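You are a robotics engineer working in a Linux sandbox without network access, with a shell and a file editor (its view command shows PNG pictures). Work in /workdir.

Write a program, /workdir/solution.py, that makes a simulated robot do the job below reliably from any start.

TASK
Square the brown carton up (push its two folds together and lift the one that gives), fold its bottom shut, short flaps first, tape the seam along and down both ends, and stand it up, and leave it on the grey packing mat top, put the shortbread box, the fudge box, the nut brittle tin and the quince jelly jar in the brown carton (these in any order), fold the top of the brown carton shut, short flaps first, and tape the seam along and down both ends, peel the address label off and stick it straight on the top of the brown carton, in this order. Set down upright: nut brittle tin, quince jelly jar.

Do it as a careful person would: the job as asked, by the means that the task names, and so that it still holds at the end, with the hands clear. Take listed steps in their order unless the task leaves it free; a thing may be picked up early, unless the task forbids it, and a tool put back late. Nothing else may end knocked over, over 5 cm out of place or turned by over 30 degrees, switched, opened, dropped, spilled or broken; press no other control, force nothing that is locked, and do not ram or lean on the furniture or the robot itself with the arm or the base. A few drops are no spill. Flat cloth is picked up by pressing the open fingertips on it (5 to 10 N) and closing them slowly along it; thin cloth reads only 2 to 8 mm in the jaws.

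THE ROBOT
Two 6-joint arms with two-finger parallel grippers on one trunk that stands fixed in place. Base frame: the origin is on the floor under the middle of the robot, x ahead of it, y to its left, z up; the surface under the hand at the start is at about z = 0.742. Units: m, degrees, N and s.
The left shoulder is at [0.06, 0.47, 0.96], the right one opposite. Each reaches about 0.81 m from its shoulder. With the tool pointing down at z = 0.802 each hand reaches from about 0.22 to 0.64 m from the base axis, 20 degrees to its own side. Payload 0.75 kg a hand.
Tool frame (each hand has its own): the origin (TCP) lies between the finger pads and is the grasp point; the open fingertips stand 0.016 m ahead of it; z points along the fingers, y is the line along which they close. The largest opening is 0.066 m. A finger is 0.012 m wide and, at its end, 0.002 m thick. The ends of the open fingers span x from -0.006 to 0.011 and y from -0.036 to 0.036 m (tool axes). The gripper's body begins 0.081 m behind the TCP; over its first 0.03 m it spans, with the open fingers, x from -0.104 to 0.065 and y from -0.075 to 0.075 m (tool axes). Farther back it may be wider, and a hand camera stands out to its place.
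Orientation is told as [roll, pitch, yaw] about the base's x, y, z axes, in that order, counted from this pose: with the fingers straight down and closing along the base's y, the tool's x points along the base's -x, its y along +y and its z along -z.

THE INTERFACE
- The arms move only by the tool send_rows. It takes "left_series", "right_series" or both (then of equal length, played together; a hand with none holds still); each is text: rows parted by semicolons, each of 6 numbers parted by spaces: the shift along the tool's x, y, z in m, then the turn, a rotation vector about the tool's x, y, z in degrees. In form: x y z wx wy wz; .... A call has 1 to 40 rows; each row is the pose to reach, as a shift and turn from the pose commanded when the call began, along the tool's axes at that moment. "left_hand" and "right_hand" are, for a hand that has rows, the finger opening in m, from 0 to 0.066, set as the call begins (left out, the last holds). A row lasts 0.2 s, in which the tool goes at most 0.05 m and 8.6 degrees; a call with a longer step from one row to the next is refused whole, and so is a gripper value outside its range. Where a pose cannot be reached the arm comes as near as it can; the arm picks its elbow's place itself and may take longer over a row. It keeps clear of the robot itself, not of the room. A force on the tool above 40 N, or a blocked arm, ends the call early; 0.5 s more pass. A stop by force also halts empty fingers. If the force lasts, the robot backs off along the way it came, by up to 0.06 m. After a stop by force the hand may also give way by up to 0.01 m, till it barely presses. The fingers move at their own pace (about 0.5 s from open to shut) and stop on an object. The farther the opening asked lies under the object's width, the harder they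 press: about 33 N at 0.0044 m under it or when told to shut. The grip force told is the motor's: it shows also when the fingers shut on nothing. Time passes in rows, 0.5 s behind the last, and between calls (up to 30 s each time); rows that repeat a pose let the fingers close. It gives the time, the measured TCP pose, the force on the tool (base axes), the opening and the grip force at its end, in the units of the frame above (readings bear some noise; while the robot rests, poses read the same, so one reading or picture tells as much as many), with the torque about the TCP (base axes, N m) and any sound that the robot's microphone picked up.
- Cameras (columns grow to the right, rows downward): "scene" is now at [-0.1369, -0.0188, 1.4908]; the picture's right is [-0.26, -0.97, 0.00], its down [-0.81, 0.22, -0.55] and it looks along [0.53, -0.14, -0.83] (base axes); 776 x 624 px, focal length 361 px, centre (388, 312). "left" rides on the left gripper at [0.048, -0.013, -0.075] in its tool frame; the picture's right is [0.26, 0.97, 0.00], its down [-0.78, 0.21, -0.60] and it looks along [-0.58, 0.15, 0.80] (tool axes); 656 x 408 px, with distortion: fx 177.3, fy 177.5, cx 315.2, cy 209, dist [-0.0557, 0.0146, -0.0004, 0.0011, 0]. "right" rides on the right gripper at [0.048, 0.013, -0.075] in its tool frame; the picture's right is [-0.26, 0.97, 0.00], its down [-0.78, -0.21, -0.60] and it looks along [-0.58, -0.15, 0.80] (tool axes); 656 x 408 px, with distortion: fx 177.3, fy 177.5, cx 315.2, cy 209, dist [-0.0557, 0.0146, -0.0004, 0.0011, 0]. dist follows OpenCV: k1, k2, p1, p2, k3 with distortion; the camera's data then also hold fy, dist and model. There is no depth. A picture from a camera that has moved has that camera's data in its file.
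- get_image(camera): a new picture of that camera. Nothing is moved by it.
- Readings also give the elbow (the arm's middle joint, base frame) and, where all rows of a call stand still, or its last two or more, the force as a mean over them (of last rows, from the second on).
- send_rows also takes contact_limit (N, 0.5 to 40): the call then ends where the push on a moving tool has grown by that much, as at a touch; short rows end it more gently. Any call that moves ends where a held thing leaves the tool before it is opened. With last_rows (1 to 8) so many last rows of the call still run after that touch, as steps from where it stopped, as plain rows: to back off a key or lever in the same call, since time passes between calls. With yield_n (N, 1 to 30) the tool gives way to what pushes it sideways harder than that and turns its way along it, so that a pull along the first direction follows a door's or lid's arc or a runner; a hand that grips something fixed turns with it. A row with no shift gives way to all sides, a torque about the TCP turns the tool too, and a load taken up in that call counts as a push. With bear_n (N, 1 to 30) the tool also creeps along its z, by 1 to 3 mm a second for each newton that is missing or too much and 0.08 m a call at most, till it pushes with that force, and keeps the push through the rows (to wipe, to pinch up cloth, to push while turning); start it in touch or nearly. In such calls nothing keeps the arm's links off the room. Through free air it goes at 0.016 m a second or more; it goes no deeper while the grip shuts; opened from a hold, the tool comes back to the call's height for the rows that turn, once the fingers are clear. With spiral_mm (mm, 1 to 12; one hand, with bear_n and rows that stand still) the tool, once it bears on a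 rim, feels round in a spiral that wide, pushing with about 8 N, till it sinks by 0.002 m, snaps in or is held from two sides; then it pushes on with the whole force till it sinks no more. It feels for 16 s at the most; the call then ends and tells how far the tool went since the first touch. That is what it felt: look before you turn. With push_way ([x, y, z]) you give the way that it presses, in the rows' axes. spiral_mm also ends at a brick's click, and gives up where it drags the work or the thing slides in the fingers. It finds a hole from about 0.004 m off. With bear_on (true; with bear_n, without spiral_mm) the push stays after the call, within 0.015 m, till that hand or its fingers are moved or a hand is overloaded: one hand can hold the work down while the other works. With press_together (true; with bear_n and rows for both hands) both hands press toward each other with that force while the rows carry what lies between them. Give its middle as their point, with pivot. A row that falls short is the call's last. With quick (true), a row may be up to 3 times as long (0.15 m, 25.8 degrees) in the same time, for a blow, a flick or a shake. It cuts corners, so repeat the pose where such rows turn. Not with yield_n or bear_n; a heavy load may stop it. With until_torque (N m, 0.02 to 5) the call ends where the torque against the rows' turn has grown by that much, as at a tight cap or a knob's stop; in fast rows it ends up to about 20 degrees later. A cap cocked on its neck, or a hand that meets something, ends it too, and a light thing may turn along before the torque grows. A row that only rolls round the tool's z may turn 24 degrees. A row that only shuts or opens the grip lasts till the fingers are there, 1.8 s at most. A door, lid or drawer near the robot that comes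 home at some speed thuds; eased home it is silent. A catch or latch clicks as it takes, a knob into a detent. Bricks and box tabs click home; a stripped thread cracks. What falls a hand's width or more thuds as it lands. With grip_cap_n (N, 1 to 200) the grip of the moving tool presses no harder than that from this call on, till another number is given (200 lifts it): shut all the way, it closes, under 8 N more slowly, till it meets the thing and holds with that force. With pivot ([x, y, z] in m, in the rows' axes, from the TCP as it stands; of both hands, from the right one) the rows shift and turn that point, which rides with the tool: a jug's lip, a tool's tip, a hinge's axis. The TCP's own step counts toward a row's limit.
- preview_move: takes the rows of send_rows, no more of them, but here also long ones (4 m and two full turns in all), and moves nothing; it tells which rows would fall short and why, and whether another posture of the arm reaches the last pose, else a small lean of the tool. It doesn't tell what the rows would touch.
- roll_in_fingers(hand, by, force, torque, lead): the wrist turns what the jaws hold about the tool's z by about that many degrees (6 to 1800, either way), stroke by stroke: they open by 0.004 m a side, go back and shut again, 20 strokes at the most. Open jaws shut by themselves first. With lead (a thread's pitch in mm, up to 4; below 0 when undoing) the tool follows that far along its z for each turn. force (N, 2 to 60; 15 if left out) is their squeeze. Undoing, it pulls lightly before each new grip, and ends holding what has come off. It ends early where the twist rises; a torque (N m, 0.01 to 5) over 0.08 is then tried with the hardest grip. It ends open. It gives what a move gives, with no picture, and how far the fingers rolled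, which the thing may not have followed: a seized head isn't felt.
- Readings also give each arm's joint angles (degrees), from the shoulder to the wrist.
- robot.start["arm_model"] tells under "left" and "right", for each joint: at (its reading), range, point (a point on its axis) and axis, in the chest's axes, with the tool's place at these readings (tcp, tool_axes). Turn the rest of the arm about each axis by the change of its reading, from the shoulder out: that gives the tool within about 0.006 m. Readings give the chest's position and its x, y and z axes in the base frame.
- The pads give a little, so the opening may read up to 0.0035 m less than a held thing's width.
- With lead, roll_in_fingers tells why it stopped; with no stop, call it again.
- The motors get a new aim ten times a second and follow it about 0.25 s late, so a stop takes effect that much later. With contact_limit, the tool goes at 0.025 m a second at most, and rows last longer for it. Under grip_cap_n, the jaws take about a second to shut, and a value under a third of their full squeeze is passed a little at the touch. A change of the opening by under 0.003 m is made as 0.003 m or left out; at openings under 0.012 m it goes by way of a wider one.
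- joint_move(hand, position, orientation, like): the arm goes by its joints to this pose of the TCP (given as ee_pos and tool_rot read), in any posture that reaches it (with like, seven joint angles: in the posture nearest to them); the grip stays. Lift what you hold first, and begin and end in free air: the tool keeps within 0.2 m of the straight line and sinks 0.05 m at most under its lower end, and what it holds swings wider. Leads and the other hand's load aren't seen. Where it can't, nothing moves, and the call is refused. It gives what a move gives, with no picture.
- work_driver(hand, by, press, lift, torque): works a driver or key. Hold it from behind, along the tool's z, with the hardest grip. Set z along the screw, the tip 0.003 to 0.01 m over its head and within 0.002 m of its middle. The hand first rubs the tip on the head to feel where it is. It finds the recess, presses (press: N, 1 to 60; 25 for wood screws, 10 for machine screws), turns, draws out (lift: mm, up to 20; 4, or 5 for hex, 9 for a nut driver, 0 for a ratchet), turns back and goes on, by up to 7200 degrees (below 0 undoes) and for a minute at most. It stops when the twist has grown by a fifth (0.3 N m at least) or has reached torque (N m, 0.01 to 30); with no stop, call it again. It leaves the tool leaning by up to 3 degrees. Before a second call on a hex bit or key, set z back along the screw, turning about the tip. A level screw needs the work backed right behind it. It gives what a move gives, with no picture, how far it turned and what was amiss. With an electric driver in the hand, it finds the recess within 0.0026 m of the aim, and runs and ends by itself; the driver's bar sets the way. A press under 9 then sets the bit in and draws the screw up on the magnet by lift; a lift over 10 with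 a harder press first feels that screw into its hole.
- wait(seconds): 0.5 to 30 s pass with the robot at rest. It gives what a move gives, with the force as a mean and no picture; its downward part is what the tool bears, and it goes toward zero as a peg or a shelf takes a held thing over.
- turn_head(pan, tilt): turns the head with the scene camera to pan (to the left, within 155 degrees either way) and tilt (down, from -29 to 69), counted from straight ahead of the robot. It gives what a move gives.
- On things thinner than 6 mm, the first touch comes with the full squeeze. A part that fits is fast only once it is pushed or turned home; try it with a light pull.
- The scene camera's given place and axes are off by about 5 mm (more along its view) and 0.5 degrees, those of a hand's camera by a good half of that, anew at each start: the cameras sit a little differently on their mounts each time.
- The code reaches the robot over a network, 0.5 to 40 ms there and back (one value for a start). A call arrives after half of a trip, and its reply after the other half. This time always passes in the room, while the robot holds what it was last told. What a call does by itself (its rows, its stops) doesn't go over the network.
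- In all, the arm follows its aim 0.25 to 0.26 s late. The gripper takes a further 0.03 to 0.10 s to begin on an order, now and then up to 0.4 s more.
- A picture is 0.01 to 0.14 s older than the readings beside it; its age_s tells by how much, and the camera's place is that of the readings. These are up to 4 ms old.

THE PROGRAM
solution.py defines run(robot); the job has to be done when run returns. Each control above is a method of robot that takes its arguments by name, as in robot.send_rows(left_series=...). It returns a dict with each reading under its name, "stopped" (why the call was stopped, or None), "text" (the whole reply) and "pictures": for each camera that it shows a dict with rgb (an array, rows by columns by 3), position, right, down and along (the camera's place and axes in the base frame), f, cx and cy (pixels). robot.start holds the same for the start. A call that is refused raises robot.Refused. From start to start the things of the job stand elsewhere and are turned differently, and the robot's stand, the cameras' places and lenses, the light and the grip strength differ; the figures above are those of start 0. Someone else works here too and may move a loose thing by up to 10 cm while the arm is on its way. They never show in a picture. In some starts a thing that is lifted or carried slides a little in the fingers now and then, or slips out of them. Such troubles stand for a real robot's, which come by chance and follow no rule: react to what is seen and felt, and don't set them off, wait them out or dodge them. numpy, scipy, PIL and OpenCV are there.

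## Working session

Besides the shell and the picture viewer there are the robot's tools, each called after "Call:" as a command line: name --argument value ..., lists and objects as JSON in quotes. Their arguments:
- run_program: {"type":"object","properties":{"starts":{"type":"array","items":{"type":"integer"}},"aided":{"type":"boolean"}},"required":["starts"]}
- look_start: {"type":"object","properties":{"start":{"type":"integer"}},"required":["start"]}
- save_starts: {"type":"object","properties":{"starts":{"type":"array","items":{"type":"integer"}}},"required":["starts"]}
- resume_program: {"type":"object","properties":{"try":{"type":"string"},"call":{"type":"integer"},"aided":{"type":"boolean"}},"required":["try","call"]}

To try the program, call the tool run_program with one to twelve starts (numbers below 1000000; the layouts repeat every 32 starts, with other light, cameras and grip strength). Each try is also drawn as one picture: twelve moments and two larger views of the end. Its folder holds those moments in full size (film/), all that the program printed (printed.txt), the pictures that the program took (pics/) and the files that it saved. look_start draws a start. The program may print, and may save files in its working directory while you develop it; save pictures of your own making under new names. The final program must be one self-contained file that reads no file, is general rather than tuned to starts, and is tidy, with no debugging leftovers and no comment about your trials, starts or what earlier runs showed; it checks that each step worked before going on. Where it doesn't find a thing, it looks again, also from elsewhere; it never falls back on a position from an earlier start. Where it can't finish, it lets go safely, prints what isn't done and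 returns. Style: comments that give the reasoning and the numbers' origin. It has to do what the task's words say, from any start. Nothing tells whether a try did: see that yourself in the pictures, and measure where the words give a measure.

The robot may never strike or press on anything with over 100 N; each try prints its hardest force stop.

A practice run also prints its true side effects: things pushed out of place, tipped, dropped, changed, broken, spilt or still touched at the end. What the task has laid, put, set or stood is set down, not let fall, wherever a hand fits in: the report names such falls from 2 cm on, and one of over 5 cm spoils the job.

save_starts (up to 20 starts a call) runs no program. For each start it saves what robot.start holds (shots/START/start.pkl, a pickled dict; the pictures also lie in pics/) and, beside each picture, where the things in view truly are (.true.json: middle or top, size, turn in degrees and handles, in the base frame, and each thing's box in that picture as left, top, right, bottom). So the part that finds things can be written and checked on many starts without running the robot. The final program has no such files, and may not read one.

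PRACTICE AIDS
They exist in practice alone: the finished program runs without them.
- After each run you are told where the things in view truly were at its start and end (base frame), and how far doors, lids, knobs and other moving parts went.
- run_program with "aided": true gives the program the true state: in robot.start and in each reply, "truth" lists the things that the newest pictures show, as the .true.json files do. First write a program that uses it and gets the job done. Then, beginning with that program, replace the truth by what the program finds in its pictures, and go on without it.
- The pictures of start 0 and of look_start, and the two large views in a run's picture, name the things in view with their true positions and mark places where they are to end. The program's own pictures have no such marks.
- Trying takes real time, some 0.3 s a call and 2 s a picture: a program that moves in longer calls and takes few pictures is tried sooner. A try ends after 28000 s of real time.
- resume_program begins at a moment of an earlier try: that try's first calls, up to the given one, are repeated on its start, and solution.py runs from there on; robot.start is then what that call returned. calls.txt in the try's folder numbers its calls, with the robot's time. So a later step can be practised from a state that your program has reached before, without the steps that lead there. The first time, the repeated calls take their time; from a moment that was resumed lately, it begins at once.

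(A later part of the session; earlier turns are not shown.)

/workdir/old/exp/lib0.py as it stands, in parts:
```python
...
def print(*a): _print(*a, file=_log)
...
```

```bash
cd /workdir && grep -n "minimize\|\.onto(" dev/*.py | cut -c1-120; grep -n "def onto" -A 7 final.py; sed -n 30,470p final.py
```

```text
dev/base.py:9:from scipy.optimize import least_squares, minimize
748:    def onto(self, pixels, height):
749-        """Where the rays of these pixels meet a level plane."""
750-        rays = np.insert((pixels - self.middle) / self.focal, 2, 1.0, axis=-1) @ self.pose[1].T
751-        return self.pose[0] + rays * (height - self.pose[0][2]) / np.minimum(rays[..., 2:], -0.01)
752-
753-    def normals(self, points, along, pose=None):
754-        """Pixels of points on lines, and the lines' right-hand normals in the picture."""
755-        pixels = self.project(points, pose)
def unit(v):
    return np.asarray(v, float) / np.linalg.norm(v)


def cos(deg):
    return math.cos(math.radians(deg))


def sin(deg):
    return math.sin(math.radians(deg))


def wrap(deg, period=360.0):
    return (deg + period / 2) % period - period / 2


def rx(deg):
    c, s = cos(deg), sin(deg)
    return np.array([[1, 0, 0], [0, c, -s], [0, s, c]])


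def ry(deg):
    c, s = cos(deg), sin(deg)
    return np.array([[c, 0, s], [0, 1, 0], [-s, 0, c]])


def rz(deg):
    c, s = cos(deg), sin(deg)
    return np.array([[c, -s, 0], [s, c, 0], [0, 0, 1]])


def turn(rotvec):
    return Rotation.from_rotvec(rotvec, degrees=True).as_matrix()


def turn_between(Ra, Rb):
    """Rotation vector (degrees, in Ra's axes) that takes Ra to Rb."""
    return Rotation.from_matrix(Ra.T @ Rb).as_rotvec(degrees=True)


def from_rpy(rpy):
    return rz(rpy[2]) @ ry(rpy[1]) @ rx(rpy[0]) @ DOWN


def to_rpy(R):
    return Rotation.from_matrix(R @ DOWN).as_euler("xyz", degrees=True)


def heading(v):
    return math.degrees(math.atan2(v[1], v[0]))


def aim(azimuth, tilt, roll=0.0):
    """Tool axes with the fingers leaning `tilt` out of the vertical toward `azimuth`.

    At roll 0 the jaws close level and the tall camera bracket (tool -x) is on the upper side.
    """
    return rz(azimuth) @ ry(-tilt) @ DOWN @ rz(roll)


def flat(azimuth):
    return vec(cos(azimuth), sin(azimuth), 0)


def tool(pointing, closing, bracket):
    """Tool axes from the fingers' direction, the jaws' line and the side for the tall bracket."""
    z = unit(pointing)
    x = unit(np.cross(closing, z))
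    x = -x if x @ bracket > 0 else x
    return np.column_stack([x, np.cross(z, x), z])


def fingertip(y=0.0):
    """The end of a finger that stands `y` beside the tool's middle, in tool axes."""
    return vec(0.002, y, 0.016)


def edgewise(azimuth, tilt, side):
    """As aim(), with one finger under the other and the bracket to the left (side 1) or right."""
    return aim(azimuth, tilt, -90 * side)


def lower_tip(R, opening):
    return fingertip(-np.sign(R[2, 1]) * (opening / 2 + 0.002))


def put(point, R, part):
    """TCP pose that puts `part` (a point in tool axes) at `point`."""
    return np.asarray(point, float) - R @ part, R


def relative(frame, pose):
    return frame[1].T @ (pose[0] - frame[0]), frame[1].T @ pose[1]


def placed(frame, pose):
    return frame[0] + frame[1] @ pose[0], frame[1] @ pose[1]


def nudged(pose, by):
    """A pose shifted (m) and turned (degrees) along its own axes by six numbers."""
    return placed(pose, (by[:3], turn(by[3:])))


# ---------------------------------------------------------------- arm model
# Link lengths and joint ranges are those of robot.start["arm_model"].

HANDS = ("left", "right")
SHOULDER = {"left": vec(0.06, 0.47, 0.96), "right": vec(0.06, -0.47, 0.96)}
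SENSE = {"left": vec(-1, 1, 1, -1, 1, -1), "right": np.ones(6)}
UPPER_ARM, FOREARM, WRIST_TO_TCP = math.hypot(0.3, 0.06), 0.3, 0.2
ELBOW_KINK = math.degrees(math.atan2(0.06, 0.3))
JOINT_LOW, JOINT_HIGH = vec(-165, -100, 20, -165, -100, -165), vec(165, 70, 170, 165, 122, 165)


def links(hand, q):
    """Elbow, wrist and TCP positions and the tool's axes at the joint angles q."""
    q = q * SENSE[hand]
    elbow = SHOULDER[hand] + (rz(q[0]) @ ry(q[1] + ELBOW_KINK))[:, 2] * UPPER_ARM
    R = rz(q[0]) @ ry(q[1] + q[2])
    wrist = elbow + R[:, 2] * FOREARM
    R = R @ rz(q[3]) @ ry(q[4]) @ rz(q[5])
    return elbow, wrist, wrist + R[:, 2] * WRIST_TO_TCP, R


def solve_joints(hand, p, R, near=None):
    """Joint angles for a TCP pose, in the posture nearest to `near`; out of reach, the arm is stretched toward it."""
    d = p - R[:, 2] * WRIST_TO_TCP - SHOULDER[hand]
    c = min(1.0, (d @ d - UPPER_ARM ** 2 - FOREARM ** 2) / (2 * UPPER_ARM * FOREARM))
    bend = math.acos(c)
    lean = math.atan2(math.hypot(d[0], d[1]), d[2])
    lean -= math.atan2(FOREARM * math.sin(bend), UPPER_ARM + FOREARM * c)
    arm = [heading(d), math.degrees(lean) - ELBOW_KINK, math.degrees(bend) + ELBOW_KINK]
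    W = (rz(arm[0]) @ ry(arm[1] + arm[2])).T @ R
    pitch = math.degrees(math.acos(min(1.0, max(-1.0, W[2, 2]))))
    both = [vec(*arm, heading(s * W[:, 2]), s * pitch, heading([-s * W[2, 0], s * W[2, 1]])) * SENSE[hand]
            for s in (1, -1)]
    if near is None:
        return both[0]
    return min((near + wrap(q - near) for q in both), key=lambda q: np.abs(q - near).sum())


def joint_margin(q):
    return min((q - JOINT_LOW).min(), (JOINT_HIGH - q).min())


def overreach(hand, p, R):
    """How far (m) a pose lies beyond the stretched arm."""
    return np.linalg.norm(p - R[:, 2] * WRIST_TO_TCP - SHOULDER[hand]) - UPPER_ARM - FOREARM


def shoulder_load(hand, q):
    """The moment of the arm's own weight about the shoulder, in the gripper's weights times metres."""
    elbow, wrist, _, R = links(hand, q)
    return (1.6 * wrist + 0.1 * R[:, 2] + 1.2 * elbow - 2.8 * SHOULDER[hand]) @ flat(q[0] * SENSE[hand][0])


def joint_lag(hand, q, way):
    """How far (degrees) each joint rests from its command after it has moved `way` (-1 to 1).

    A soft joint sags with the weight that it bears and trails by its friction, which grows
    with that weight too. The factors are a least-squares fit to free moves of these arms.
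    """
    elbow, wrist, _, R = links(hand, q)
    a = q * SENSE[hand]
    pitch_axis = (rz(a[0]) @ ry(a[1] + a[2]) @ rz(a[3]))[:, 1]
    shoulder, moment = shoulder_load(hand, q), np.cross(EZ, 0.1 * R[:, 2])
    roll, pitch = moment @ unit(wrist - elbow) * SENSE[hand][3], moment @ pitch_axis
    sag = vec(0, 0.16 + 0.9 * shoulder, 0.53, 5.5 * roll, 2.9 * pitch - 0.07, 0.05)
    friction = vec(0.1, 0.22 + 0.62 * abs(shoulder), 0.5, 0.12 + 2.2 * abs(roll), 0.24, 0.16)
    return sag - friction * way


STIFFNESS = vec(86, 530, 454, 21, 74, 21)  # N m a radian, from how far the joints give under a push


def joint_give(hand, q, force, point):
    """How far (degrees) the joints' command must lead for `point` to push with `force`."""
    elbow, wrist, _, R = links(hand, q)
    a = q * SENSE[hand]
    forearm = rz(a[0]) @ ry(a[1] + a[2])
    axes = np.array([EZ, forearm[:, 1], forearm[:, 1], forearm[:, 2], (forearm @ rz(a[3]))[:, 1], R[:, 2]])
    levers = point - np.array([SHOULDER[hand], SHOULDER[hand], elbow, wrist, wrist, wrist])
    return np.degrees((np.cross(levers, force) * axes).sum(axis=1) / STIFFNESS) * SENSE[hand]


# ---------------------------------------------------------------- choosing routes

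TABLE, MAT = 0.740, 0.741
PLATE_EDGE, PLATE_TOP = 0.18, 0.83  # the robot's own base plate
# Outline of the gripper in tool axes: its rail, the hand camera, the tall bracket, the fingers' roots.
GRIPPER = np.array(
    [(x, y, z) for z in (-0.081, -0.111) for x in (-0.018, 0.018) for y in np.linspace(-0.075, 0.075, 7)]
    + [(x, y, z) for y in (-0.025, 0.025) for x, z in
       ((0.065, -0.075), (0.065, -0.1), (0.04, -0.075), (-0.045, -0.115), (-0.075, -0.112), (-0.104, -0.102), (-0.112, -0.13))])


def outline(p, R):
    return p + GRIPPER @ R.T


def outside(*beyond):
    """Distance from a solid, given how far a point lies beyond each of its sides."""
    beyond = np.array(beyond)
    return np.linalg.norm(np.maximum(beyond, 0), axis=0) + np.minimum(beyond.max(axis=0), 0)


# An obstacle is a function that gives the distance of points from it.
def table(points):
    return np.minimum(points[:, 2] - TABLE, outside(points[:, 0] - PLATE_EDGE, points[:, 2] - PLATE_TOP))


def other_hand(*poses):
    cloud = np.vstack([outline(*pose) for pose in poses])
    return lambda points: cdist(points, cloud).min(axis=1) - 0.025


def clearance(poses, obstacles):
    """Room (m) around the gripper and around the wrist's motors, a ball of 0.06."""
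    points = np.vstack([outline(*pose) for pose in poses])
    wrists = np.array([p - R[:, 2] * WRIST_TO_TCP for p, R in poses])
    return min(min(solid(points).min(), solid(wrists).min() - 0.06) for solid in (table, *obstacles))


def fingers(opening):
    """Their outline: wedges that widen by 17 degrees outward and by 13 and 24 to their sides."""
    return np.array([(x, side * (opening / 2 + 0.003 + 0.3 * back), 0.016 - back) for back in np.arange(0, 0.08, 0.015)
                     for x in (-0.006 - 0.23 * back, 0.002, 0.011 + 0.44 * back) for side in (1, -1)])


def finger_room(poses, opening, obstacles):
    wedges = fingers(opening)
    points = np.vstack([p + wedges @ R.T for p, R in poses])
    return min((solid(points).min() for solid in obstacles), default=1)


def rate_route(hand, poses, obstacles=(), least=-180.0, untouched=()):
    """How much room a route leaves (degrees in the joints, mm around the gripper), and its first posture.

    The fingers may go near the obstacles, since they work on them, but not near what is to stay `untouched`.
    """
    best = (least, None)
    poses = [pose[:2] for pose in poses]
    if any(overreach(hand, *pose) > 0 for pose in poses):
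        return best
    poses = poses[:1] + [pose for a, b in zip(poses, poses[1:]) for pose in between(a, b, steps_between(a, b, 0.05, 12))]
    room = 1000 * min(clearance(poses, obstacles), finger_room(poses, 0.06, untouched))
    q = solve_joints(hand, *poses[0])
    for first in (q, wrap(q * vec(1, 1, 1, 1, -1, 1) + vec(0, 0, 0, 180, 0, 180))):
        margin, last = room, first
        for pose in poses:
            q = solve_joints(hand, *pose, last)
            # Near its straight posture the wrist would have to whirl round: no more than 35 degrees a step.
            margin = min(margin, joint_margin(q), 35 - np.abs(q - last).max(), abs(q[4]) - 4 if q[4] * last[4] > 0 else -2.5)
            if margin <= best[0]:
                break
            last = q
        else:
            best = (margin, first)
    return best


Plan = namedtuple("Plan", "route posture option room")


def choose(hand, route, options, obstacles=(), enough=10, least=-3, untouched=()):
    """The plan for the first option whose route leaves enough room, else for the roomiest."""
    best = (-180.0, None, None)
    for option in options:
        margin, q = rate_route(hand, route(*option), obstacles, best[0], untouched)
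        if margin > best[0]:
            best = (margin, option, q)
        if margin >= enough:
            break
    if best[0] < least:
        raise NoWay("the %s hand has no way to %s" % (hand, route.__name__.replace("_", " ")))
    return Plan(route(*best[1]), best[2], best[1], best[0])


# ---------------------------------------------------------------- moving

NO_PUSH = np.zeros((2, 3))


def pushing(pose, force, part=fingertip()):
    """A pose at which `part` of the tool pushes with `force` (N, base axes)."""
    return pose[0], pose[1], np.array([pose[1].T @ force, part])


class Stuck(Exception):
    """A step did not work."""


class NoWay(Stuck):
    """There is no route for a step, so nothing has moved."""


class Arm:
    """What is wanted of one arm (goal) and what the robot was last told (command)."""

    def __init__(self, hand):
        self.hand = hand
        self.goal = self.command = self.q = None
        self.push = NO_PUSH
        self.way = np.zeros(6)    # the way in which each joint last moved
        self.trim = np.zeros(3)   # what the lag model misses at this place
        self.error = np.zeros(9)  # true minus read: six joint angles and the shoulder's place

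    def truly(self, pose, q):
        """The true pose of something on the hand, from its read pose and the read joints."""
        p, R = placed(links(self.hand, q + self.error[:6])[2:], relative(links(self.hand, q)[2:], pose))
        return p + self.error[6:], R

    def joints_for(self, p, R, near):
        return solve_joints(self.hand, p - self.error[6:], R, near) - self.error[:6]

    def row(self, p, R, push=NO_PUSH):
        """Take the next goal; return the command that brings the soft arm there.

        With `push` (a force and a point, in tool axes) it also leans on what it touches there.
        """
        q = self.joints_for(p + self.trim, R, self.q)
        if joint_margin(q) < -12 or overreach(self.hand, p, R) > 0.02:
            raise Stuck("the %s hand cannot reach %s %s" % (self.hand, np.round(p, 3), q.round()))
        q = q.clip(np.minimum(JOINT_LOW, self.q), np.maximum(JOINT_HIGH, self.q))
        self.goal, self.push = (p, R), push
        self.way = np.clip(self.way + (q - self.q) / 0.15, -1, 1)
        self.q = q
        lead = joint_give(self.hand, q, R @ push[0], p + R @ push[1]) - joint_lag(self.hand, q, self.way)
        return links(self.hand, (q + lead).clip(JOINT_LOW + 0.3, JOINT_HIGH - 0.3))[2:]


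class Body:
    """Both arms, and what is known of the table. Poses are (position, axes); None keeps what is there."""

    def __init__(self, robot):
        self.robot = robot
        self.now = robot.start
        self.arm = {hand: Arm(hand) for hand in HANDS}
        self.holding = None  # the thing that a hand carries, as it stood before
        self.mount = {camera: np.zeros(6) for camera in ("scene", *HANDS)}  # each camera's error of place and aim
        self.mat = None  # the mat's x, y and turn
        self.carton = None
        self.expected = None  # the carton as the step in hand will leave it
        self.things = {}  # what else stands on the table, by name
        self.packed = {}  # the goods in the carton, and the slot of each
        self.gun_home = None
        self.pinch = None  # how the left hand holds the label, from the peeling till it lies on the lid
        self.label_laid = False
        self.mishaps = 0  # since the last progress
        self.lost = 0.0  # the time spent on goes that failed
        self.take_over(HANDS)

    def around(self, *but):
        """All obstacles except the carton and the things named. The instruction card stands 0.33 beyond the mat's middle."""
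        def card(points):
            return outside(self.mat[0] + 0.31 - points[:, 0], points[:, 2] - 1.0)
        return [card] + [thing for name, thing in self.things.items() if name not in but]

    def choose(self, hand, route, options, also=(), **limits):
        return choose(hand, route, options, [*self.around(), *also], untouched=self.around(), **limits)

    def take_over(self, hands):
        """After a stop the robot holds the measured pose: go on from there."""
        for hand in hands:
            arm = self.arm[hand]
            arm.q, arm.way, arm.trim = self.joints(hand), np.zeros(6), np.zeros(3)
            arm.command = arm.row(*self.pose(hand))

    def pose(self, hand):
        read = vec(*self.now[hand + "_ee_pos"]), from_rpy(self.now[hand + "_tool_rot"])
        return self.arm[hand].truly(read, self.joints(hand))

    def goal(self, hand):
        return self.arm[hand].goal

    def joints(self, hand):
        return np.delete(self.now[hand + "_joint angles"], 2)

    def where(self, hand, part):
        p, R = self.pose(hand)
        return p + R @ part

    def lag(self, hand):
        """Measured minus wanted position: what the hand touches pushes it this way."""
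        return self.pose(hand)[0] - self.goal(hand)[0]

    def opening(self, hand):
        return self.now[hand + "_opening"]

    def send(self, goals, jaws, options, stumbles=3):
        """Play equally long lists of goals; False if a touch that was asked for ended them."""
        rows, source = {hand: [] for hand in goals}, []
        last = {hand: self.arm[hand].command for hand in goals}
        for index, poses in enumerate(zip(*goals.values())):
            new = {hand: self.arm[hand].row(*pose) for hand, pose in zip(goals, poses)}
            parts = max(steps_between(last[hand], new[hand], 0.048, 8.3) for hand in goals)
            for hand in goals:
                rows[hand] += between(last[hand], new[hand], parts)
            source += [index] * parts
            last = new
        for first in range(0, len(source), 40):
            call = {hand + "_hand": float(width) for hand, width in jaws.items()}
            for hand in goals:
                p0, R0 = self.arm[hand].command
                chunk = rows[hand][first:first + 40]
                call[hand + "_series"] = ";".join(
                    " ".join("%.6f" % v for v in (*(R0.T @ (p - p0)), *turn_between(R0, R))) for p, R in chunk)
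                self.arm[hand].command = chunk[-1]
            self.now = self.robot.send_rows(**call, **options)
            # A row that falls a little short, or a thing that only brushed both fingers, is no reason to give up.
            stumble = re.search(r"out of reach.*?row (\d+)", self.now["text"])
            if not self.holding and "left the tool" in (self.now["stopped"] or ""):
                stumble = re.search(r"row (\d+)", self.now["stopped"])
            if stumble or self.now["stopped"]:
                self.take_over(goals)
                if not stumble:
                    if "contact_limit" in options and "left the tool" not in self.now["stopped"]:
                        return False
                    raise Stuck(self.now["stopped"])
                if not stumbles:
                    raise Stuck("a move keeps falling short")
                reached = source[min(first + int(stumble[1]), len(source) - 1)]
                return self.send({hand: goals[hand][reached:] for hand in goals}, jaws, options, stumbles - 1)
        return True

    def move_both(self, waypoints, jaws=None, step=0.035, swing=6.5, **options):
        """Straight lines through waypoints ({hand: pose}), the hands in step with each other."""
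        jaws = jaws or {}
        at = {hand: self.goal(hand) for hand in HANDS if hand in jaws or any(hand in w for w in waypoints)}
        goals = {hand: [] for hand in at}
        for waypoint in waypoints:
            to = {}
            for hand, (p0, R0) in at.items():
                p, R = waypoint.get(hand, (None, None))[:2]
                to[hand] = (p0 if p is None else np.asarray(p, float), R0 if R is None else R)
            pushes = {hand: (waypoint[hand][2:] or (NO_PUSH,))[0] if hand in waypoint else self.arm[hand].push for hand in at}
            parts = max(max(steps_between(at[hand], to[hand], step, swing),
                            math.ceil(np.linalg.norm(pushes[hand][0] - self.arm[hand].push[0]) / 2)) for hand in at)
            for hand in at:
                ramp = np.linspace(self.arm[hand].push, pushes[hand], parts + 1)[1:]
```

```bash
cd /workdir && python3 - <<'E'
import re
p='dev/base.py'; s=open(p).read(); s=s.replace('import least_squares, minimize','import least_squares'); open(p,'w').write(s)
p='dev/see.py'; s=open(p).read(); s,n=re.subn(r'    def onto\(self.*?\n\n','',s,count=1,flags=re.S); print(n); open(p,'w').write(s)
E
./mk; python3 strip.py; python3 tmp/chk.py | grep -v "unused local"; cat fk; timeout 150 ./fk 6 10 2>&1 | grep -v " st \[" | tail -15 | cut -c1-160
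```

```text
1
2975 lines; longest 167
unused globals {'run'}
#!/bin/bash
cd /workdir; (if [ $# = 0 ]; then seq 0 31; else echo "$@" | tr ' ' '\n'; fi) | xargs -P 2 -I{} sh -c 'OMP_NUM_THREADS=1 python3 dev/fake.py {} > tmp/fake/{}.txt 2>&1'
for n in ${@:-$(seq 0 31)}; do echo "$n: $(grep -v 'FAST JOINT' tmp/fake/$n.txt | uniq | tr '\n' ' ' | cut -c1-420) | mv $(grep -c '^move' tmp/fake/$n/log.txt) carry $(grep -c carry_the tmp/fake/$n/log.txt) drag $(grep -c drag_the tmp/fake/$n/log.txt) low: $(grep -E '^. .* room (-[0-9]+|0|1|2) ' tmp/fake/$n/log.txt | awk '{printf "%s:%s ", $2, $4}') $(grep slow tmp/fake/$n/log.txt | tr '\n' ' ')"; done
6: fake 6 ok: calls 531 time 901  | mv 8 carry 7 drag 1 low: lift_the_fold:-8 tape_the_seam:2  
10: fake 10 ok: calls 502 time 862  | mv 7 carry 7 drag 1 low: lift_the_fold:-28 tape_the_seam:2  slow planning 17 
```

```bash
cd /workdir && cat dev/dbg.py | cut -c1-210 | sed -n '1,22p;64,110p'; sed -n 1,38p dev/dbgrun.py | cut -c1-210
```

```text
import time, pickle, os, glob, json, traceback
np.set_printoptions(precision=4, suppress=True, linewidth=200)
_log = open('log.txt', 'w', buffering=1)
def log(*a): print(*[(np.round(x, 4) if isinstance(x, (np.ndarray, float)) else x) for x in a], file=_log)
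def why(hand, poses, obstacles, q):
    poses = [p[:2] for p in poses]
    poses = poses[:1] + [pose for a, b in zip(poses, poses[1:]) for pose in between(a, b, steps_between(a, b, 0.05, 12))]; L = []
    for k, pose in enumerate(poses):
        n = solve_joints(hand, *pose, q)
        m = np.minimum(n - JOINT_LOW, JOINT_HIGH - n); L += [(m.min(), 'q%d' % (m.argmin() + 1), k), (35 - np.abs(n - q).max(), 'step', k), (abs(n[4]) - 4 if n[4] * q[4] > 0 else -2.5, 'singular', k)]; q = n
        for j, o in enumerate((table, *obstacles)):
            d = o(outline(*pose)); L += [(1000 * d.min(), 'obst%d pt%s' % (j, GRIPPER[d.argmin()].round(2)), k), (1000 * (o((pose[0] - pose[1][:, 2] * 0.2)[None])[0] - 0.06), 'wrist obst%d' % j, k)]
    L += [(1000 * finger_room(poses, 0.06, [o]), 'finger ' + o.name, 0) for o in obstacles if isinstance(o, Thing)]
    v = min(L); return '<- %s at %d/%d' % (v[1], v[2], len(poses))
QUIET = {'transfer'}; TRUTH = {'n': 0}; FAKE = bool(os.environ.get('FAKE')); PLANNING = [0]; OFFSET = [0]; SPY = []; T0 = time.time()
def call_no(): return OFFSET[0] + SPY[0].n
def ints(v): return '[' + ' '.join('%.0f' % (x + 1e-3) for x in np.ravel(v)) + ']'
def brief(c): return 'c%s yaw%.0f zt%.0f sk%.0f f%s' % (ints(1000 * c.centre), c.yaw, math.degrees(math.acos(np.clip(c.R[2, 2], -1, 1))), c.skew, ints(c.flaps))
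def off(b): return np.r_[b.mat[:2] - vec(*TRUTH['grey packing mat top']['top'])[:2], 0] if 'grey packing mat top' in TRUTH else np.zeros(3)
def keep(kind, b, view, *data):
def true_hold(b, hold):
    g = TRUTH.get('red tape gun')
    if not g or g['n'] != TRUTH['n']: return None
    prior = placed(b.pose('right'), relative(hold, (np.zeros(3), np.eye(3)))); c, h = vec(*g['centre']) + off(b), vec(*g['handles'][0]) + off(b)
    def res(w):
        R = turn(w) @ prior[1]
        return np.r_[1000 * (R @ vec(0.0938, 0.0169, 0) - (c - h)), wrap(heading(R[:, 0]) - g['yaw']) * math.hypot(*R[:2, 0]), math.degrees(math.acos(np.clip(R[2, 2], -1, 1))) - g['tilt'], 0.05 * w]
    R = turn(least_squares(res, np.zeros(3)).x) @ prior[1]
    return relative((c + R @ vec(0.0375, 0.009, 0), R), b.pose('right'))
class Spy:
    def __init__(s, r): s.r = r; s.start = r.start; s.Refused = r.Refused; s.n = 0; s.note(r.start); SPY.append(s)
    def note(s, rep):
        t = rep.get('truth') or []
        if isinstance(t, dict): t = t['things']
        for x in t: TRUTH[x['name']] = dict(x, n=s.n)
        TRUTH['n'] = s.n
    def __getattr__(s, name):
        def f(**k):
            rep = getattr(s.r, name)(**k); s.n += 1; s.note(rep)
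            if rep.get('stopped'): log('STOP', call_no(), rep['stopped'][:110])
            for l in rep['text'].split('\n'):
                if l.startswith('heard: ') and ('rip' in l or 'snap' in l): HEARD.append(l[7:])
                elif l and l != 'taken' and 'joints allow' not in l and 'stops so far' not in l and not l.startswith(('stopped in', 'time_s', 'left_', 'right_', 'chest', 'head pan')): log('TEXT', call_no(), l[:
            return rep
        return f
def snap(b, name, *cams):
    for cam in () if FAKE or b.mat is None else cams: keep(name + '_' + cam, b, look(b, cam))
    if HEARD: log('heard', *HEARD); HEARD.clear()
SIDES = ('front', 'right', 'back', 'left'); LAST = [None]
def true_box(T=None):
    """carton frame: x A->B, y front->back, z toward the BOTTOM end"""
    T = T or TRUTH; n = T['n']; pts = []; skew = LAST[0].skew if LAST[0] else 2.0; flaps = LAST[0].flaps.copy() if LAST[0] else np.zeros(8)
    fresh = {k: x for k, x in T.items() if k != 'n' and x['n'] == n}
    for i, s in enumerate(SIDES):
        x = fresh.get('brown carton %s wall' % s)
        if x: skew = 180 - x['now'] if s == 'back' else x['now']
    m = Carton((0, 0, 0), np.eye(3), skew)
    for i, s in enumerate(SIDES):
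        x = fresh.get('brown carton %s wall' % s if i else 'brown carton')
        if x: pts.append((m.wall(i)[0] + 0.002 * m.wall(i)[2], x['centre']))
        for j, e in ((i, 'bottom'), (i + 4, 'top')):
            x = fresh.get('brown carton %s %s flap' % (s, e))
            if x:
                flaps[j] = x['now']; h, d, _ = m.flap(j, x['now']); pts += [(h, x['pivot']), (h + d * 0.0375, x['centre']), (h + m.wall(i)[1] * (0.1 if j > 3 else -0.1), vec(*x['pivot']) + 0.1 * vec(*x['axis'])
    if len(pts) < 3: return LAST[0]
    a, c = (np.array(v, float) for v in zip(*pts)); R = Rotation.align_vectors(c - c.mean(0), a - a.mean(0))[0].as_matrix()
    LAST[0] = Carton(c.mean(0) - R @ a.mean(0), R, skew, flaps); return LAST[0]


_best_place = best_place
def best_place(b, options, *planners, **k):
    def quiet(planner):
        def f(trial):
            PLANNING[0] += 1
            try: return planner(trial)
            finally: PLANNING[0] -= 1
        return f
    t = time.time(); r = _best_place(b, options, *[quiet(p) for p in planners], **k)
    if time.time() - t > 10: log('slow planning %.0f' % (time.time() - t))
    return r
if FAKE:
    def calibrate(b): b.mat = vec(*true_mat()[:2], 0); park(b, *HANDS)
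    def see_carton(b, *others):
        if not b.gun_home:
            i = static()['brown carton inside']; b.carton = lying(*(vec(*i['top']) + rz(i['yaw']) @ vec(0.075, 0.045, 0))[:2], i['yaw'], 2); log(brief(b.carton))
        return b.carton
    def see_things(b, *names):
        for k in names:
            if k not in b.things: b.things[k] = true_thing(k)
    def recheck(b, hand, thing, share=1): return thing
    def still_there(b): return True
    def whiteness(b, points): return 1.0 * b.label_laid * (points[0][2] > 0.83)
    def look(b, *a, **k): return None
    def bare_spots(b): peer_at(b, *tape_spots(b.carton)[0]); peer_at(b, *tape_spots(b.carton)[2]); peer_at(b, *tape_spots(b.carton)[9]); return []
    def see_hold(b, hold): return hold
STAGE = [0]; GOES = 5; LIMIT = 3000
_recover = recover
def recover(b):
    if time.time() - T0 > LIMIT: log('OUT OF TIME'); raise Stuck('out of time')
    _recover(b)
_finish = finish
def finish(b):
    _finish(b)
    if not FAKE: mark(b, STAGE[0], '--- sub')
def mark(b, k, tag='=== MARK'):
```

```bash
cd /workdir && cp final.py solution.py && cp final.py old/final_089.py && python3 -c "import solution; print(solution.run, solution.GOES, solution.PATIENCE)"
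```

```text
<function run at 0x7f825811c860> 6 540
```

Call:
run_program --starts '[160,161,162,163,164,165,166,167,168,169,170,171]' --aided false

```text
start 160: the program ran to its end; ended at 1157 s after 730 calls; force stops 0; side effects: none; picture: runs/089_start160/film.png
truly, at the start (base frame, m): grey packing mat top top [0.41, -0.16, 0.741], turned -90.0 degrees; shortbread box middle [0.318, 0.209, 0.76], turned 125.0 degrees; brown carton inside top [0.365, -0.085, 0.82], turned -90.0 degrees; fudge box middle [0.305, 0.105, 0.758], turned 4.0 degrees; nut brittle tin middle [0.406, 0.071, 0.772], turned 165.0 degrees; quince jelly jar middle [0.45, 0.231, 0.769], turned -153.0 degrees; address label middle [0.53, 0.15, 0.815], turned -90.0 degrees; brown carton back bottom flap middle [0.321, -0.235, 0.752], turned to 0.0 degrees (shut 90.0, open 0.0); brown carton front bottom flap middle [0.321, -0.085, 0.743], turned to 0.0 degrees (shut 90.0, open 0.0); brown carton left bottom flap middle [0.325, -0.05, 0.75], turned to 0.0 degrees (shut 90.0, open 0.0); brown carton back wall middle [0.41, -0.235, 0.752], turned to 178.0 degrees (shut 90.0, open 0.0); brown carton left wall middle [0.41, -0.05, 0.75], turned to 2.0 degrees (shut 90.0, open 0.0); label feeder middle [0.556, 0.15, 0.777], turned -90.0 degrees; brown carton back top flap middle [0.499, -0.235, 0.752], turned to 0.0 degrees (shut 90.0, open 0.0); brown carton front top flap middle [0.499, -0.085, 0.743], turned to 0.0 degrees (shut 90.0, open 0.0); brown carton left top flap middle [0.495, -0.05, 0.75], turned to 0.0 degrees (shut 90.0, open 0.0)
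truly, at the end (base frame, m): brown carton middle [0.379, -0.2, 0.794], turned 155.0 degrees; address label middle [0.418, -0.102, 0.847], turned -115.0 degrees; red tape gun middle [0.43, -0.465, 0.769], turned 4.0 degrees; yellow dot key middle [0.271, -0.755, 0.749], turned 0.0 degrees; blue dot key middle [0.33, -0.755, 0.749], turned 0.0 degrees; brown carton front top flap middle [0.396, -0.166, 0.844], turned to 90.1 degrees (shut 90.0, open 0.0); pink dot key middle [0.375, -0.755, 0.749], turned 0.0 degrees; red dot key middle [0.437, -0.755, 0.749], turned 0.0 degrees; green dot key middle [0.489, -0.755, 0.749], turned 0.0 degrees; brown carton right top flap middle [0.344, -0.098, 0.841], turned to 90.0 degrees (shut 90.0, open 0.0)
truly, parts that move: brown carton back bottom flap turns from 90 (shut) to 0 (open) degrees: 0 at the start, -11.8 to 90.9 on the way, 90 at the end; brown carton front bottom flap turns from 90 (shut) to 0 (open) degrees: 0 at the start, -3.7 to 90.7 on the way, 90 at the end; brown carton left bottom flap turns from 90 (shut) to 0 (open) degrees: 0 at the start, 0 to 172 on the way, 89.7 at the end; brown carton back wall turns from 90 (shut) to 0 (open) degrees: 178 at the start, 45 to 178 on the way, 91.5 at the end; brown carton left wall turns from 90 (shut) to 0 (open) degrees: 2 at the start, 2 to 135 on the way, 88.5 at the end; brown carton back top flap turns from 90 (shut) to 0 (open) degrees: 0 at the start, -111.3 to 90.3 on the way, 90.3 at the end; brown carton front top flap turns from 90 (shut) to 0 (open) degrees: 0 at the start, -97.4 to 90.3 on the way, 90.1 at the end; brown carton left top flap turns from 90 (shut) to 0 (open) degrees: 0 at the start, -106.5 to 136.3 on the way, 90 at the end
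The carton is packed, taped and labelled.

start 161: the program ran to its end; ended at 1214 s after 754 calls; force stops 0; side effects: none; picture: runs/089_start161/film.png
truly, at the start (base frame, m): grey packing mat top top [0.51, -0.21, 0.741], turned -90.0 degrees; shortbread box middle [0.509, 0.157, 0.76], turned -5.0 degrees; brown carton inside top [0.471, -0.161, 0.82], turned -96.0 degrees; fudge box middle [0.42, 0.076, 0.758], turned -5.0 degrees; nut brittle tin middle [0.52, 0.05, 0.771], turned -85.0 degrees; quince jelly jar middle [0.325, -0.031, 0.769], turned 73.0 degrees; address label middle [0.639, 0.149, 0.815], turned -93.0 degrees; brown carton front bottom flap middle [0.427, -0.157, 0.743], turned to 0.0 degrees (shut 90.0, open 0.0); brown carton left bottom flap middle [0.434, -0.122, 0.75], turned to 0.0 degrees (shut 90.0, open 0.0); brown carton back bottom flap middle [0.411, -0.306, 0.752], turned to 0.0 degrees (shut 90.0, open 0.0); brown carton left wall middle [0.519, -0.131, 0.75], turned to 2.0 degrees (shut 90.0, open 0.0); brown carton back wall middle [0.5, -0.315, 0.752], turned to 178.0 degrees (shut 90.0, open 0.0); brown carton left top flap middle [0.603, -0.139, 0.75], turned to 0.0 degrees (shut 90.0, open 0.0); brown carton front top flap middle [0.603, -0.175, 0.743], turned to 0.0 degrees (shut 90.0, open 0.0); brown carton back top flap middle [0.588, -0.324, 0.752], turned to 0.0 degrees (shut 90.0, open 0.0)
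truly, at the end (base frame, m): brown carton middle [0.465, -0.195, 0.794], turned 146.0 degrees; grey packing mat top top [0.51, -0.21, 0.741], turned -90.0 degrees; address label middle [0.521, -0.106, 0.847], turned -124.0 degrees; red tape gun middle [0.566, -0.557, 0.769], turned 15.0 degrees; brown carton front top flap middle [0.487, -0.164, 0.844], turned to 90.2 degrees (shut 90.0, open 0.0); yellow dot key middle [0.372, -0.805, 0.749], turned 0.0 degrees
truly, parts that move: brown carton front bottom flap turns from 90 (shut) to 0 (open) degrees: 0 at the start, -2.1 to 91 on the way, 90 at the end; brown carton left bottom flap turns from 90 (shut) to 0 (open) degrees: 0 at the start, 0 to 172 on the way, 89.7 at the end; brown carton back bottom flap turns from 90 (shut) to 0 (open) degrees: 0 at the start, -11.3 to 90.9 on the way, 90 at the end; brown carton left wall turns from 90 (shut) to 0 (open) degrees: 2 at the start, 2 to 135 on the way, 89.1 at the end; brown carton back wall turns from 90 (shut) to 0 (open) degrees: 178 at the start, 45 to 178 on the way, 90.9 at the end; brown carton left top flap turns from 90 (shut) to 0 (open) degrees: 0 at the start, -109.5 to 131.3 on the way, 90 at the end; brown carton front top flap turns from 90 (shut) to 0 (open) degrees: 0 at the start, -99.9 to 90.3 on the way, 90.2 at the end; brown carton back top flap turns from 90 (shut) to 0 (open) degrees: 0 at the start, -104.9 to 90.3 on the way, 90.3 at the end
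The carton is packed, taped and labelled.

start 162: the program ran to its end; ended at 1153 s after 709 calls; force stops 0; side effects: none; picture: runs/089_start162/film.png
truly, at the start (base frame, m): grey packing mat top top [0.46, -0.16, 0.741], turned -90.0 degrees; shortbread box middle [0.354, 0.215, 0.76], turned -160.0 degrees; brown carton inside top [0.437, -0.097, 0.82], turned -112.0 degrees; fudge box middle [0.351, 0.11, 0.758], turned -158.0 degrees; nut brittle tin middle [0.451, 0.101, 0.771], turned 3.0 degrees; quince jelly jar middle [0.484, 0.214, 0.769], turned -100.0 degrees; address label middle [0.598, 0.142, 0.815], turned -112.0 degrees; brown carton back bottom flap middle [0.341, -0.22, 0.752], turned to 0.0 degrees (shut 90.0, open 0.0); brown carton back wall middle [0.424, -0.253, 0.752], turned to 178.0 degrees (shut 90.0, open 0.0); brown carton front bottom flap middle [0.396, -0.081, 0.743], turned to 0.0 degrees (shut 90.0, open 0.0); brown carton left bottom flap middle [0.413, -0.05, 0.75], turned to 0.0 degrees (shut 90.0, open 0.0); brown carton back top flap middle [0.506, -0.285, 0.752], turned to 0.0 degrees (shut 90.0, open 0.0); brown carton left wall middle [0.492, -0.081, 0.75], turned to 2.0 degrees (shut 90.0, open 0.0); brown carton front top flap middle [0.561, -0.146, 0.743], turned to 0.0 degrees (shut 90.0, open 0.0); brown carton left top flap middle [0.571, -0.112, 0.75], turned to 0.0 degrees (shut 90.0, open 0.0); red tape gun middle [0.51, -0.499, 0.769], turned 7.0 degrees
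truly, at the end (base frame, m): brown carton middle [0.409, -0.202, 0.794], turned 142.0 degrees; address label middle [0.468, -0.111, 0.846], turned -128.0 degrees; red tape gun middle [0.51, -0.494, 0.769], turned 7.0 degrees; yellow dot key middle [0.321, -0.755, 0.749], turned 0.0 degrees; blue dot key middle [0.38, -0.755, 0.749], turned 0.0 degrees; brown carton front top flap middle [0.432, -0.172, 0.844], turned to 90.2 degrees (shut 90.0, open 0.0); pink dot key middle [0.425, -0.755, 0.749], turned 0.0 degrees; red dot key middle [0.487, -0.755, 0.749], turned 0.0 degrees
truly, parts that move: brown carton back bottom flap turns from 90 (shut) to 0 (open) degrees: 0 at the start, -12.2 to 90.7 on the way, 90 at the end; brown carton back wall turns from 90 (shut) to 0 (open) degrees: 178 at the start, 45 to 178 on the way, 92.5 at the end; brown carton front bottom flap turns from 90 (shut) to 0 (open) degrees: 0 at the start, -4.1 to 90.7 on the way, 90 at the end; brown carton left bottom flap turns from 90 (shut) to 0 (open) degrees: 0 at the start, 0 to 172 on the way, 89.7 at the end; brown carton back top flap turns from 90 (shut) to 0 (open) degrees: 0 at the start, -106.4 to 90.3 on the way, 90.3 at the end; brown carton left wall turns from 90 (shut) to 0 (open) degrees: 2 at the start, 2 to 135 on the way, 87.5 at the end; brown carton front top flap turns from 90 (shut) to 0 (open) degrees: 0 at the start, -99.4 to 90.3 on the way, 90.2 at the end; brown carton left top flap turns from 90 (shut) to 0 (open) degrees: 0 at the start, -101.6 to 136.2 on the way, 90 at the end
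The quince jelly jar slipped from the fingers.
Could not pack the goods: stopped in row 6 (right hand): the held thing left the tool; the commanded pose is now the measured one.
The carton is packed, taped and labelled.

start 163: the program ran to its end; ended at 1180 s after 739 calls; force stops 0; side effects: none; picture: runs/089_start163/film.png
truly, at the start (base frame, m): brown carton middle [0.46, -0.035, 0.743], turned -90.0 degrees; grey packing mat top top [0.46, -0.11, 0.741], turned -90.0 degrees; shortbread box middle [0.375, 0.25, 0.76], turned -2.0 degrees; brown carton inside top [0.415, -0.035, 0.82], turned -90.0 degrees; fudge box middle [0.316, 0.156, 0.758], turned 25.0 degrees; nut brittle tin middle [0.424, 0.127, 0.771], turned -161.0 degrees; quince jelly jar middle [0.48, 0.274, 0.769], turned -54.0 degrees; address label middle [0.58, 0.2, 0.815], turned -90.0 degrees; brown carton front bottom flap middle [0.371, -0.035, 0.743], turned to 0.0 degrees (shut 90.0, open 0.0); brown carton left bottom flap middle [0.375, 0.0, 0.75], turned to 0.0 degrees (shut 90.0, open 0.0); brown carton back bottom flap middle [0.371, -0.185, 0.752], turned to 0.0 degrees (shut 90.0, open 0.0); brown carton left wall middle [0.46, 0.0, 0.75], turned to 2.0 degrees (shut 90.0, open 0.0); brown carton back wall middle [0.46, -0.185, 0.752], turned to 178.0 degrees (shut 90.0, open 0.0); label feeder middle [0.606, 0.2, 0.777], turned -90.0 degrees; brown carton left top flap middle [0.545, 0.0, 0.75], turned to 0.0 degrees (shut 90.0, open 0.0); brown carton front top flap middle [0.549, -0.035, 0.743], turned to 0.0 degrees (shut 90.0, open 0.0)
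truly, at the end (base frame, m): brown carton middle [0.409, -0.2, 0.794], turned 142.0 degrees; address label middle [0.472, -0.111, 0.847], turned -128.0 degrees; yellow dot key middle [0.321, -0.705, 0.749], turned 0.0 degrees; red tape gun middle [0.476, -0.411, 0.769], turned 6.0 degrees; blue dot key middle [0.38, -0.705, 0.749], turned 0.0 degrees; pink dot key middle [0.425, -0.705, 0.749], turned 0.0 degrees; brown carton front top flap middle [0.433, -0.17, 0.844], turned to 90.1 degrees (shut 90.0, open 0.0); red dot key middle [0.487, -0.705, 0.749], turned 0.0 degrees
truly, parts that move: brown carton front bottom flap turns from 90 (shut) to 0 (open) degrees: 0 at the start, -4.7 to 90.6 on the way, 90 at the end; brown carton left bottom flap turns from 90 (shut) to 0 (open) degrees: 0 at the start, 0 to 172 on the way, 89.7 at the end; brown carton back bottom flap turns from 90 (shut) to 0 (open) degrees: 0 at the start, -10.4 to 90.6 on the way, 90 at the end; brown carton left wall turns from 90 (shut) to 0 (open) degrees: 2 at the start, 2 to 135 on the way, 87.4 at the end; brown carton back wall turns from 90 (shut) to 0 (open) degrees: 178 at the start, 45 to 178 on the way, 92.6 at the end; brown carton left top flap turns from 90 (shut) to 0 (open) degrees: 0 at the start, -102.5 to 136.3 on the way, 90 at the end; brown carton front top flap turns from 90 (shut) to 0 (open) degrees: 0 at the start, -96.7 to 90.3 on the way, 90.1 at the end; brown carton back top flap turns from 90 (shut) to 0 (open) degrees: 0 at the start, -103.3 to 90.3 on the way, 90.3 at the end
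The carton is packed, taped and labelled.

start 164: the program ran to its end; ended at 1184 s after 727 calls; force stops 0; side effects: none; picture: runs/089_start164/film.png
truly, at the start (base frame, m): grey packing mat top top [0.46, -0.16, 0.741], turned -90.0 degrees; shortbread box middle [0.419, 0.221, 0.76], turned -85.0 degrees; brown carton inside top [0.415, -0.085, 0.82], turned -90.0 degrees; fudge box middle [0.31, 0.113, 0.758], turned 94.0 degrees; nut brittle tin middle [0.491, 0.116, 0.771], turned -117.0 degrees; quince jelly jar middle [0.486, 0.243, 0.769], turned -96.0 degrees; address label middle [0.58, 0.15, 0.815], turned -90.0 degrees; brown carton left bottom flap middle [0.375, -0.05, 0.75], turned to 0.0 degrees (shut 90.0, open 0.0); brown carton front bottom flap middle [0.371, -0.085, 0.743], turned to 0.0 degrees (shut 90.0, open 0.0); brown carton back bottom flap middle [0.371, -0.235, 0.752], turned to 0.0 degrees (shut 90.0, open 0.0); brown carton left wall middle [0.46, -0.05, 0.75], turned to 2.0 degrees (shut 90.0, open 0.0); brown carton back wall middle [0.46, -0.235, 0.752], turned to 178.0 degrees (shut 90.0, open 0.0); brown carton left top flap middle [0.545, -0.05, 0.75], turned to 0.0 degrees (shut 90.0, open 0.0); brown carton front top flap middle [0.549, -0.085, 0.743], turned to 0.0 degrees (shut 90.0, open 0.0); brown carton back top flap middle [0.549, -0.235, 0.752], turned to 0.0 degrees (shut 90.0, open 0.0)
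truly, at the end (base frame, m): brown carton middle [0.429, -0.201, 0.794], turned 155.0 degrees; address label middle [0.466, -0.101, 0.846], turned -114.0 degrees; red tape gun middle [0.48, -0.464, 0.769], turned 5.0 degrees; yellow dot key middle [0.322, -0.755, 0.749], turned 0.0 degrees; blue dot key middle [0.38, -0.755, 0.749], turned 0.0 degrees; brown carton front top flap middle [0.445, -0.166, 0.844], turned to 90.1 degrees (shut 90.0, open 0.0); pink dot key middle [0.425, -0.755, 0.749], turned 0.0 degrees
truly, parts that move: brown carton left bottom flap turns from 90 (shut) to 0 (open) degrees: 0 at the start, 0 to 172 on the way, 89.9 at the end; brown carton front bottom flap turns from 90 (shut) to 0 (open) degrees: 0 at the start, -4.1 to 90.7 on the way, 90 at the end; brown carton back bottom flap turns from 90 (shut) to 0 (open) degrees: 0 at the start, -4.3 to 90.7 on the way, 90 at the end; brown carton left wall turns from 90 (shut) to 0 (open) degrees: 2 at the start, 2 to 135 on the way, 88.1 at the end; brown carton back wall turns from 90 (shut) to 0 (open) degrees: 178 at the start, 45 to 178 on the way, 91.9 at the end; brown carton left top flap turns from 90 (shut) to 0 (open) degrees: 0 at the start, -107.2 to 132.2 on the way, 90 at the end; brown carton front top flap turns from 90 (shut) to 0 (open) degrees: 0 at the start, -107.2 to 90.3 on the way, 90.1 at the end; brown carton back top flap turns from 90 (shut) to 0 (open) degrees: 0 at the start, -108.4 to 90.3 on the way, 90.3 at the end
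The carton is packed, taped and labelled.

start 165: the program ran to its end; ended at 1363 s after 848 calls; force stops 0; side effects: none; picture: runs/089_start165/film.png
truly, at the start (base frame, m): brown carton middle [0.388, -0.181, 0.743], turned -89.0 degrees; grey packing mat top top [0.41, -0.21, 0.741], turned -90.0 degrees; shortbread box middle [0.321, 0.166, 0.76], turned -1.0 degrees; brown carton inside top [0.344, -0.182, 0.82], turned -89.0 degrees; fudge box middle [0.301, 0.055, 0.758], turned 0.0 degrees; nut brittle tin middle [0.448, 0.05, 0.771], turned -94.0 degrees; quince jelly jar middle [0.452, 0.125, 0.769], turned 65.0 degrees; address label middle [0.625, 0.088, 0.815], turned -88.0 degrees; brown carton left wall middle [0.388, -0.146, 0.75], turned to 2.0 degrees (shut 90.0, open 0.0); brown carton left bottom flap middle [0.303, -0.148, 0.75], turned to 0.0 degrees (shut 90.0, open 0.0); brown carton front bottom flap middle [0.299, -0.183, 0.743], turned to 0.0 degrees (shut 90.0, open 0.0); brown carton back wall middle [0.391, -0.331, 0.752], turned to 178.0 degrees (shut 90.0, open 0.0); brown carton back bottom flap middle [0.303, -0.333, 0.752], turned to 0.0 degrees (shut 90.0, open 0.0); brown carton left top flap middle [0.472, -0.144, 0.75], turned to 0.0 degrees (shut 90.0, open 0.0); brown carton front top flap middle [0.477, -0.18, 0.743], turned to 0.0 degrees (shut 90.0, open 0.0); brown carton back top flap middle [0.48, -0.329, 0.752], turned to 0.0 degrees (shut 90.0, open 0.0)
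truly, at the end (base frame, m): brown carton middle [0.384, -0.202, 0.794], turned 157.0 degrees; grey packing mat top top [0.41, -0.21, 0.741], turned -90.0 degrees; address label middle [0.423, -0.099, 0.847], turned -113.0 degrees; red tape gun middle [0.454, -0.517, 0.769], turned 6.0 degrees; brown carton front top flap middle [0.399, -0.167, 0.844], turned to 90.1 degrees (shut 90.0, open 0.0); yellow dot key middle [0.272, -0.805, 0.749], turned 0.0 degrees; blue dot key middle [0.33, -0.805, 0.749], turned 0.0 degrees; pink dot key middle [0.375, -0.805, 0.749], turned 0.0 degrees; brown carton right top flap middle [0.344, -0.1, 0.841], turned to 89.9 degrees (shut 90.0, open 0.0)
truly, parts that move: brown carton left wall turns from 90 (shut) to 0 (open) degrees: 2 at the start, 2 to 135 on the way, 87.5 at the end; brown carton left bottom flap turns from 90 (shut) to 0 (open) degrees: 0 at the start, 0 to 172 on the way, 89.7 at the end; brown carton front bottom flap turns from 90 (shut) to 0 (open) degrees: 0 at the start, -4.3 to 90.5 on the way, 90 at the end; brown carton back wall turns from 90 (shut) to 0 (open) degrees: 178 at the start, 45 to 178 on the way, 92.5 at the end; brown carton back bottom flap turns from 90 (shut) to 0 (open) degrees: 0 at the start, -9.1 to 90.6 on the way, 90 at the end; brown carton left top flap turns from 90 (shut) to 0 (open) degrees: 0 at the start, -100.2 to 132 on the way, 89.9 at the end; brown carton front top flap turns from 90 (shut) to 0 (open) degrees: 0 at the start, -94.1 to 90.3 on the way, 90.1 at the end; brown carton back top flap turns from 90 (shut) to 0 (open) degrees: 0 at the start, -104.8 to 90.3 on the way, 90.2 at the end
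Could not shut and tape the bottom: the tape gun has caught on the carton.
Could not shut and tape the top: the tape gun is not where it was.
The carton is packed, taped and labelled.

start 166: the program ran to its end; ended at 1210 s after 749 calls; force stops 0; side effects: none; picture: runs/089_start166/film.png
truly, at the start (base frame, m): brown carton middle [0.454, -0.163, 0.743], turned -90.0 degrees; grey packing mat top top [0.46, -0.16, 0.741], turned -90.0 degrees; shortbread box middle [0.341, 0.221, 0.76], turned -4.0 degrees; brown carton inside top [0.409, -0.163, 0.82], turned -90.0 degrees; fudge box middle [0.34, 0.136, 0.758], turned -78.0 degrees; nut brittle tin middle [0.426, 0.112, 0.771], turned -116.0 degrees; quince jelly jar middle [0.438, 0.198, 0.769], turned -2.0 degrees; address label middle [0.565, 0.181, 0.815], turned -120.0 degrees; label feeder middle [0.588, 0.168, 0.777], turned -120.0 degrees; brown carton left bottom flap middle [0.369, -0.128, 0.75], turned to 0.0 degrees (shut 90.0, open 0.0); brown carton front bottom flap middle [0.365, -0.163, 0.743], turned to 0.0 degrees (shut 90.0, open 0.0); brown carton left wall middle [0.454, -0.128, 0.75], turned to 2.0 degrees (shut 90.0, open 0.0); brown carton back bottom flap middle [0.365, -0.313, 0.752], turned to 0.0 degrees (shut 90.0, open 0.0); brown carton left top flap middle [0.539, -0.128, 0.75], turned to 0.0 degrees (shut 90.0, open 0.0); brown carton back wall middle [0.454, -0.313, 0.752], turned to 178.0 degrees (shut 90.0, open 0.0); brown carton front top flap middle [0.543, -0.163, 0.743], turned to 0.0 degrees (shut 90.0, open 0.0)
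truly, at the end (base frame, m): brown carton middle [0.41, -0.211, 0.794], turned 141.0 degrees; address label middle [0.477, -0.128, 0.847], turned -128.0 degrees; yellow dot key middle [0.322, -0.755, 0.749], turned 0.0 degrees; brown carton front top flap middle [0.433, -0.181, 0.844], turned to 90.2 degrees (shut 90.0, open 0.0); blue dot key middle [0.38, -0.755, 0.749], turned 0.0 degrees; red tape gun middle [0.538, -0.492, 0.769], turned 3.0 degrees; pink dot key middle [0.425, -0.755, 0.749], turned 0.0 degrees; red dot key middle [0.487, -0.755, 0.749], turned 0.0 degrees
truly, parts that move: brown carton left bottom flap turns from 90 (shut) to 0 (open) degrees: 0 at the start, 0 to 172 on the way, 89.7 at the end; brown carton front bottom flap turns from 90 (shut) to 0 (open) degrees: 0 at the start, -4.6 to 90.7 on the way, 90 at the end; brown carton left wall turns from 90 (shut) to 0 (open) degrees: 2 at the start, 2 to 134.5 on the way, 88.3 at the end; brown carton back bottom flap turns from 90 (shut) to 0 (open) degrees: 0 at the start, -12 to 90.7 on the way, 90 at the end; brown carton left top flap turns from 90 (shut) to 0 (open) degrees: 0 at the start, -104.2 to 136.3 on the way, 90 at the end; brown carton back wall turns from 90 (shut) to 0 (open) degrees: 178 at the start, 45.5 to 178 on the way, 91.7 at the end; brown carton front top flap turns from 90 (shut) to 0 (open) degrees: 0 at the start, -98.3 to 90.3 on the way, 90.2 at the end; brown carton back top flap turns from 90 (shut) to 0 (open) degrees: 0 at the start, -106.4 to 90.3 on the way, 90.3 at the end
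Could not shut and tape the top: the tape gun is not where it was.
The carton is packed, taped and labelled.

start 167: the program ran to its end; ended at 1311 s after 841 calls; force stops 0; side effects: none; picture: runs/089_start167/film.png
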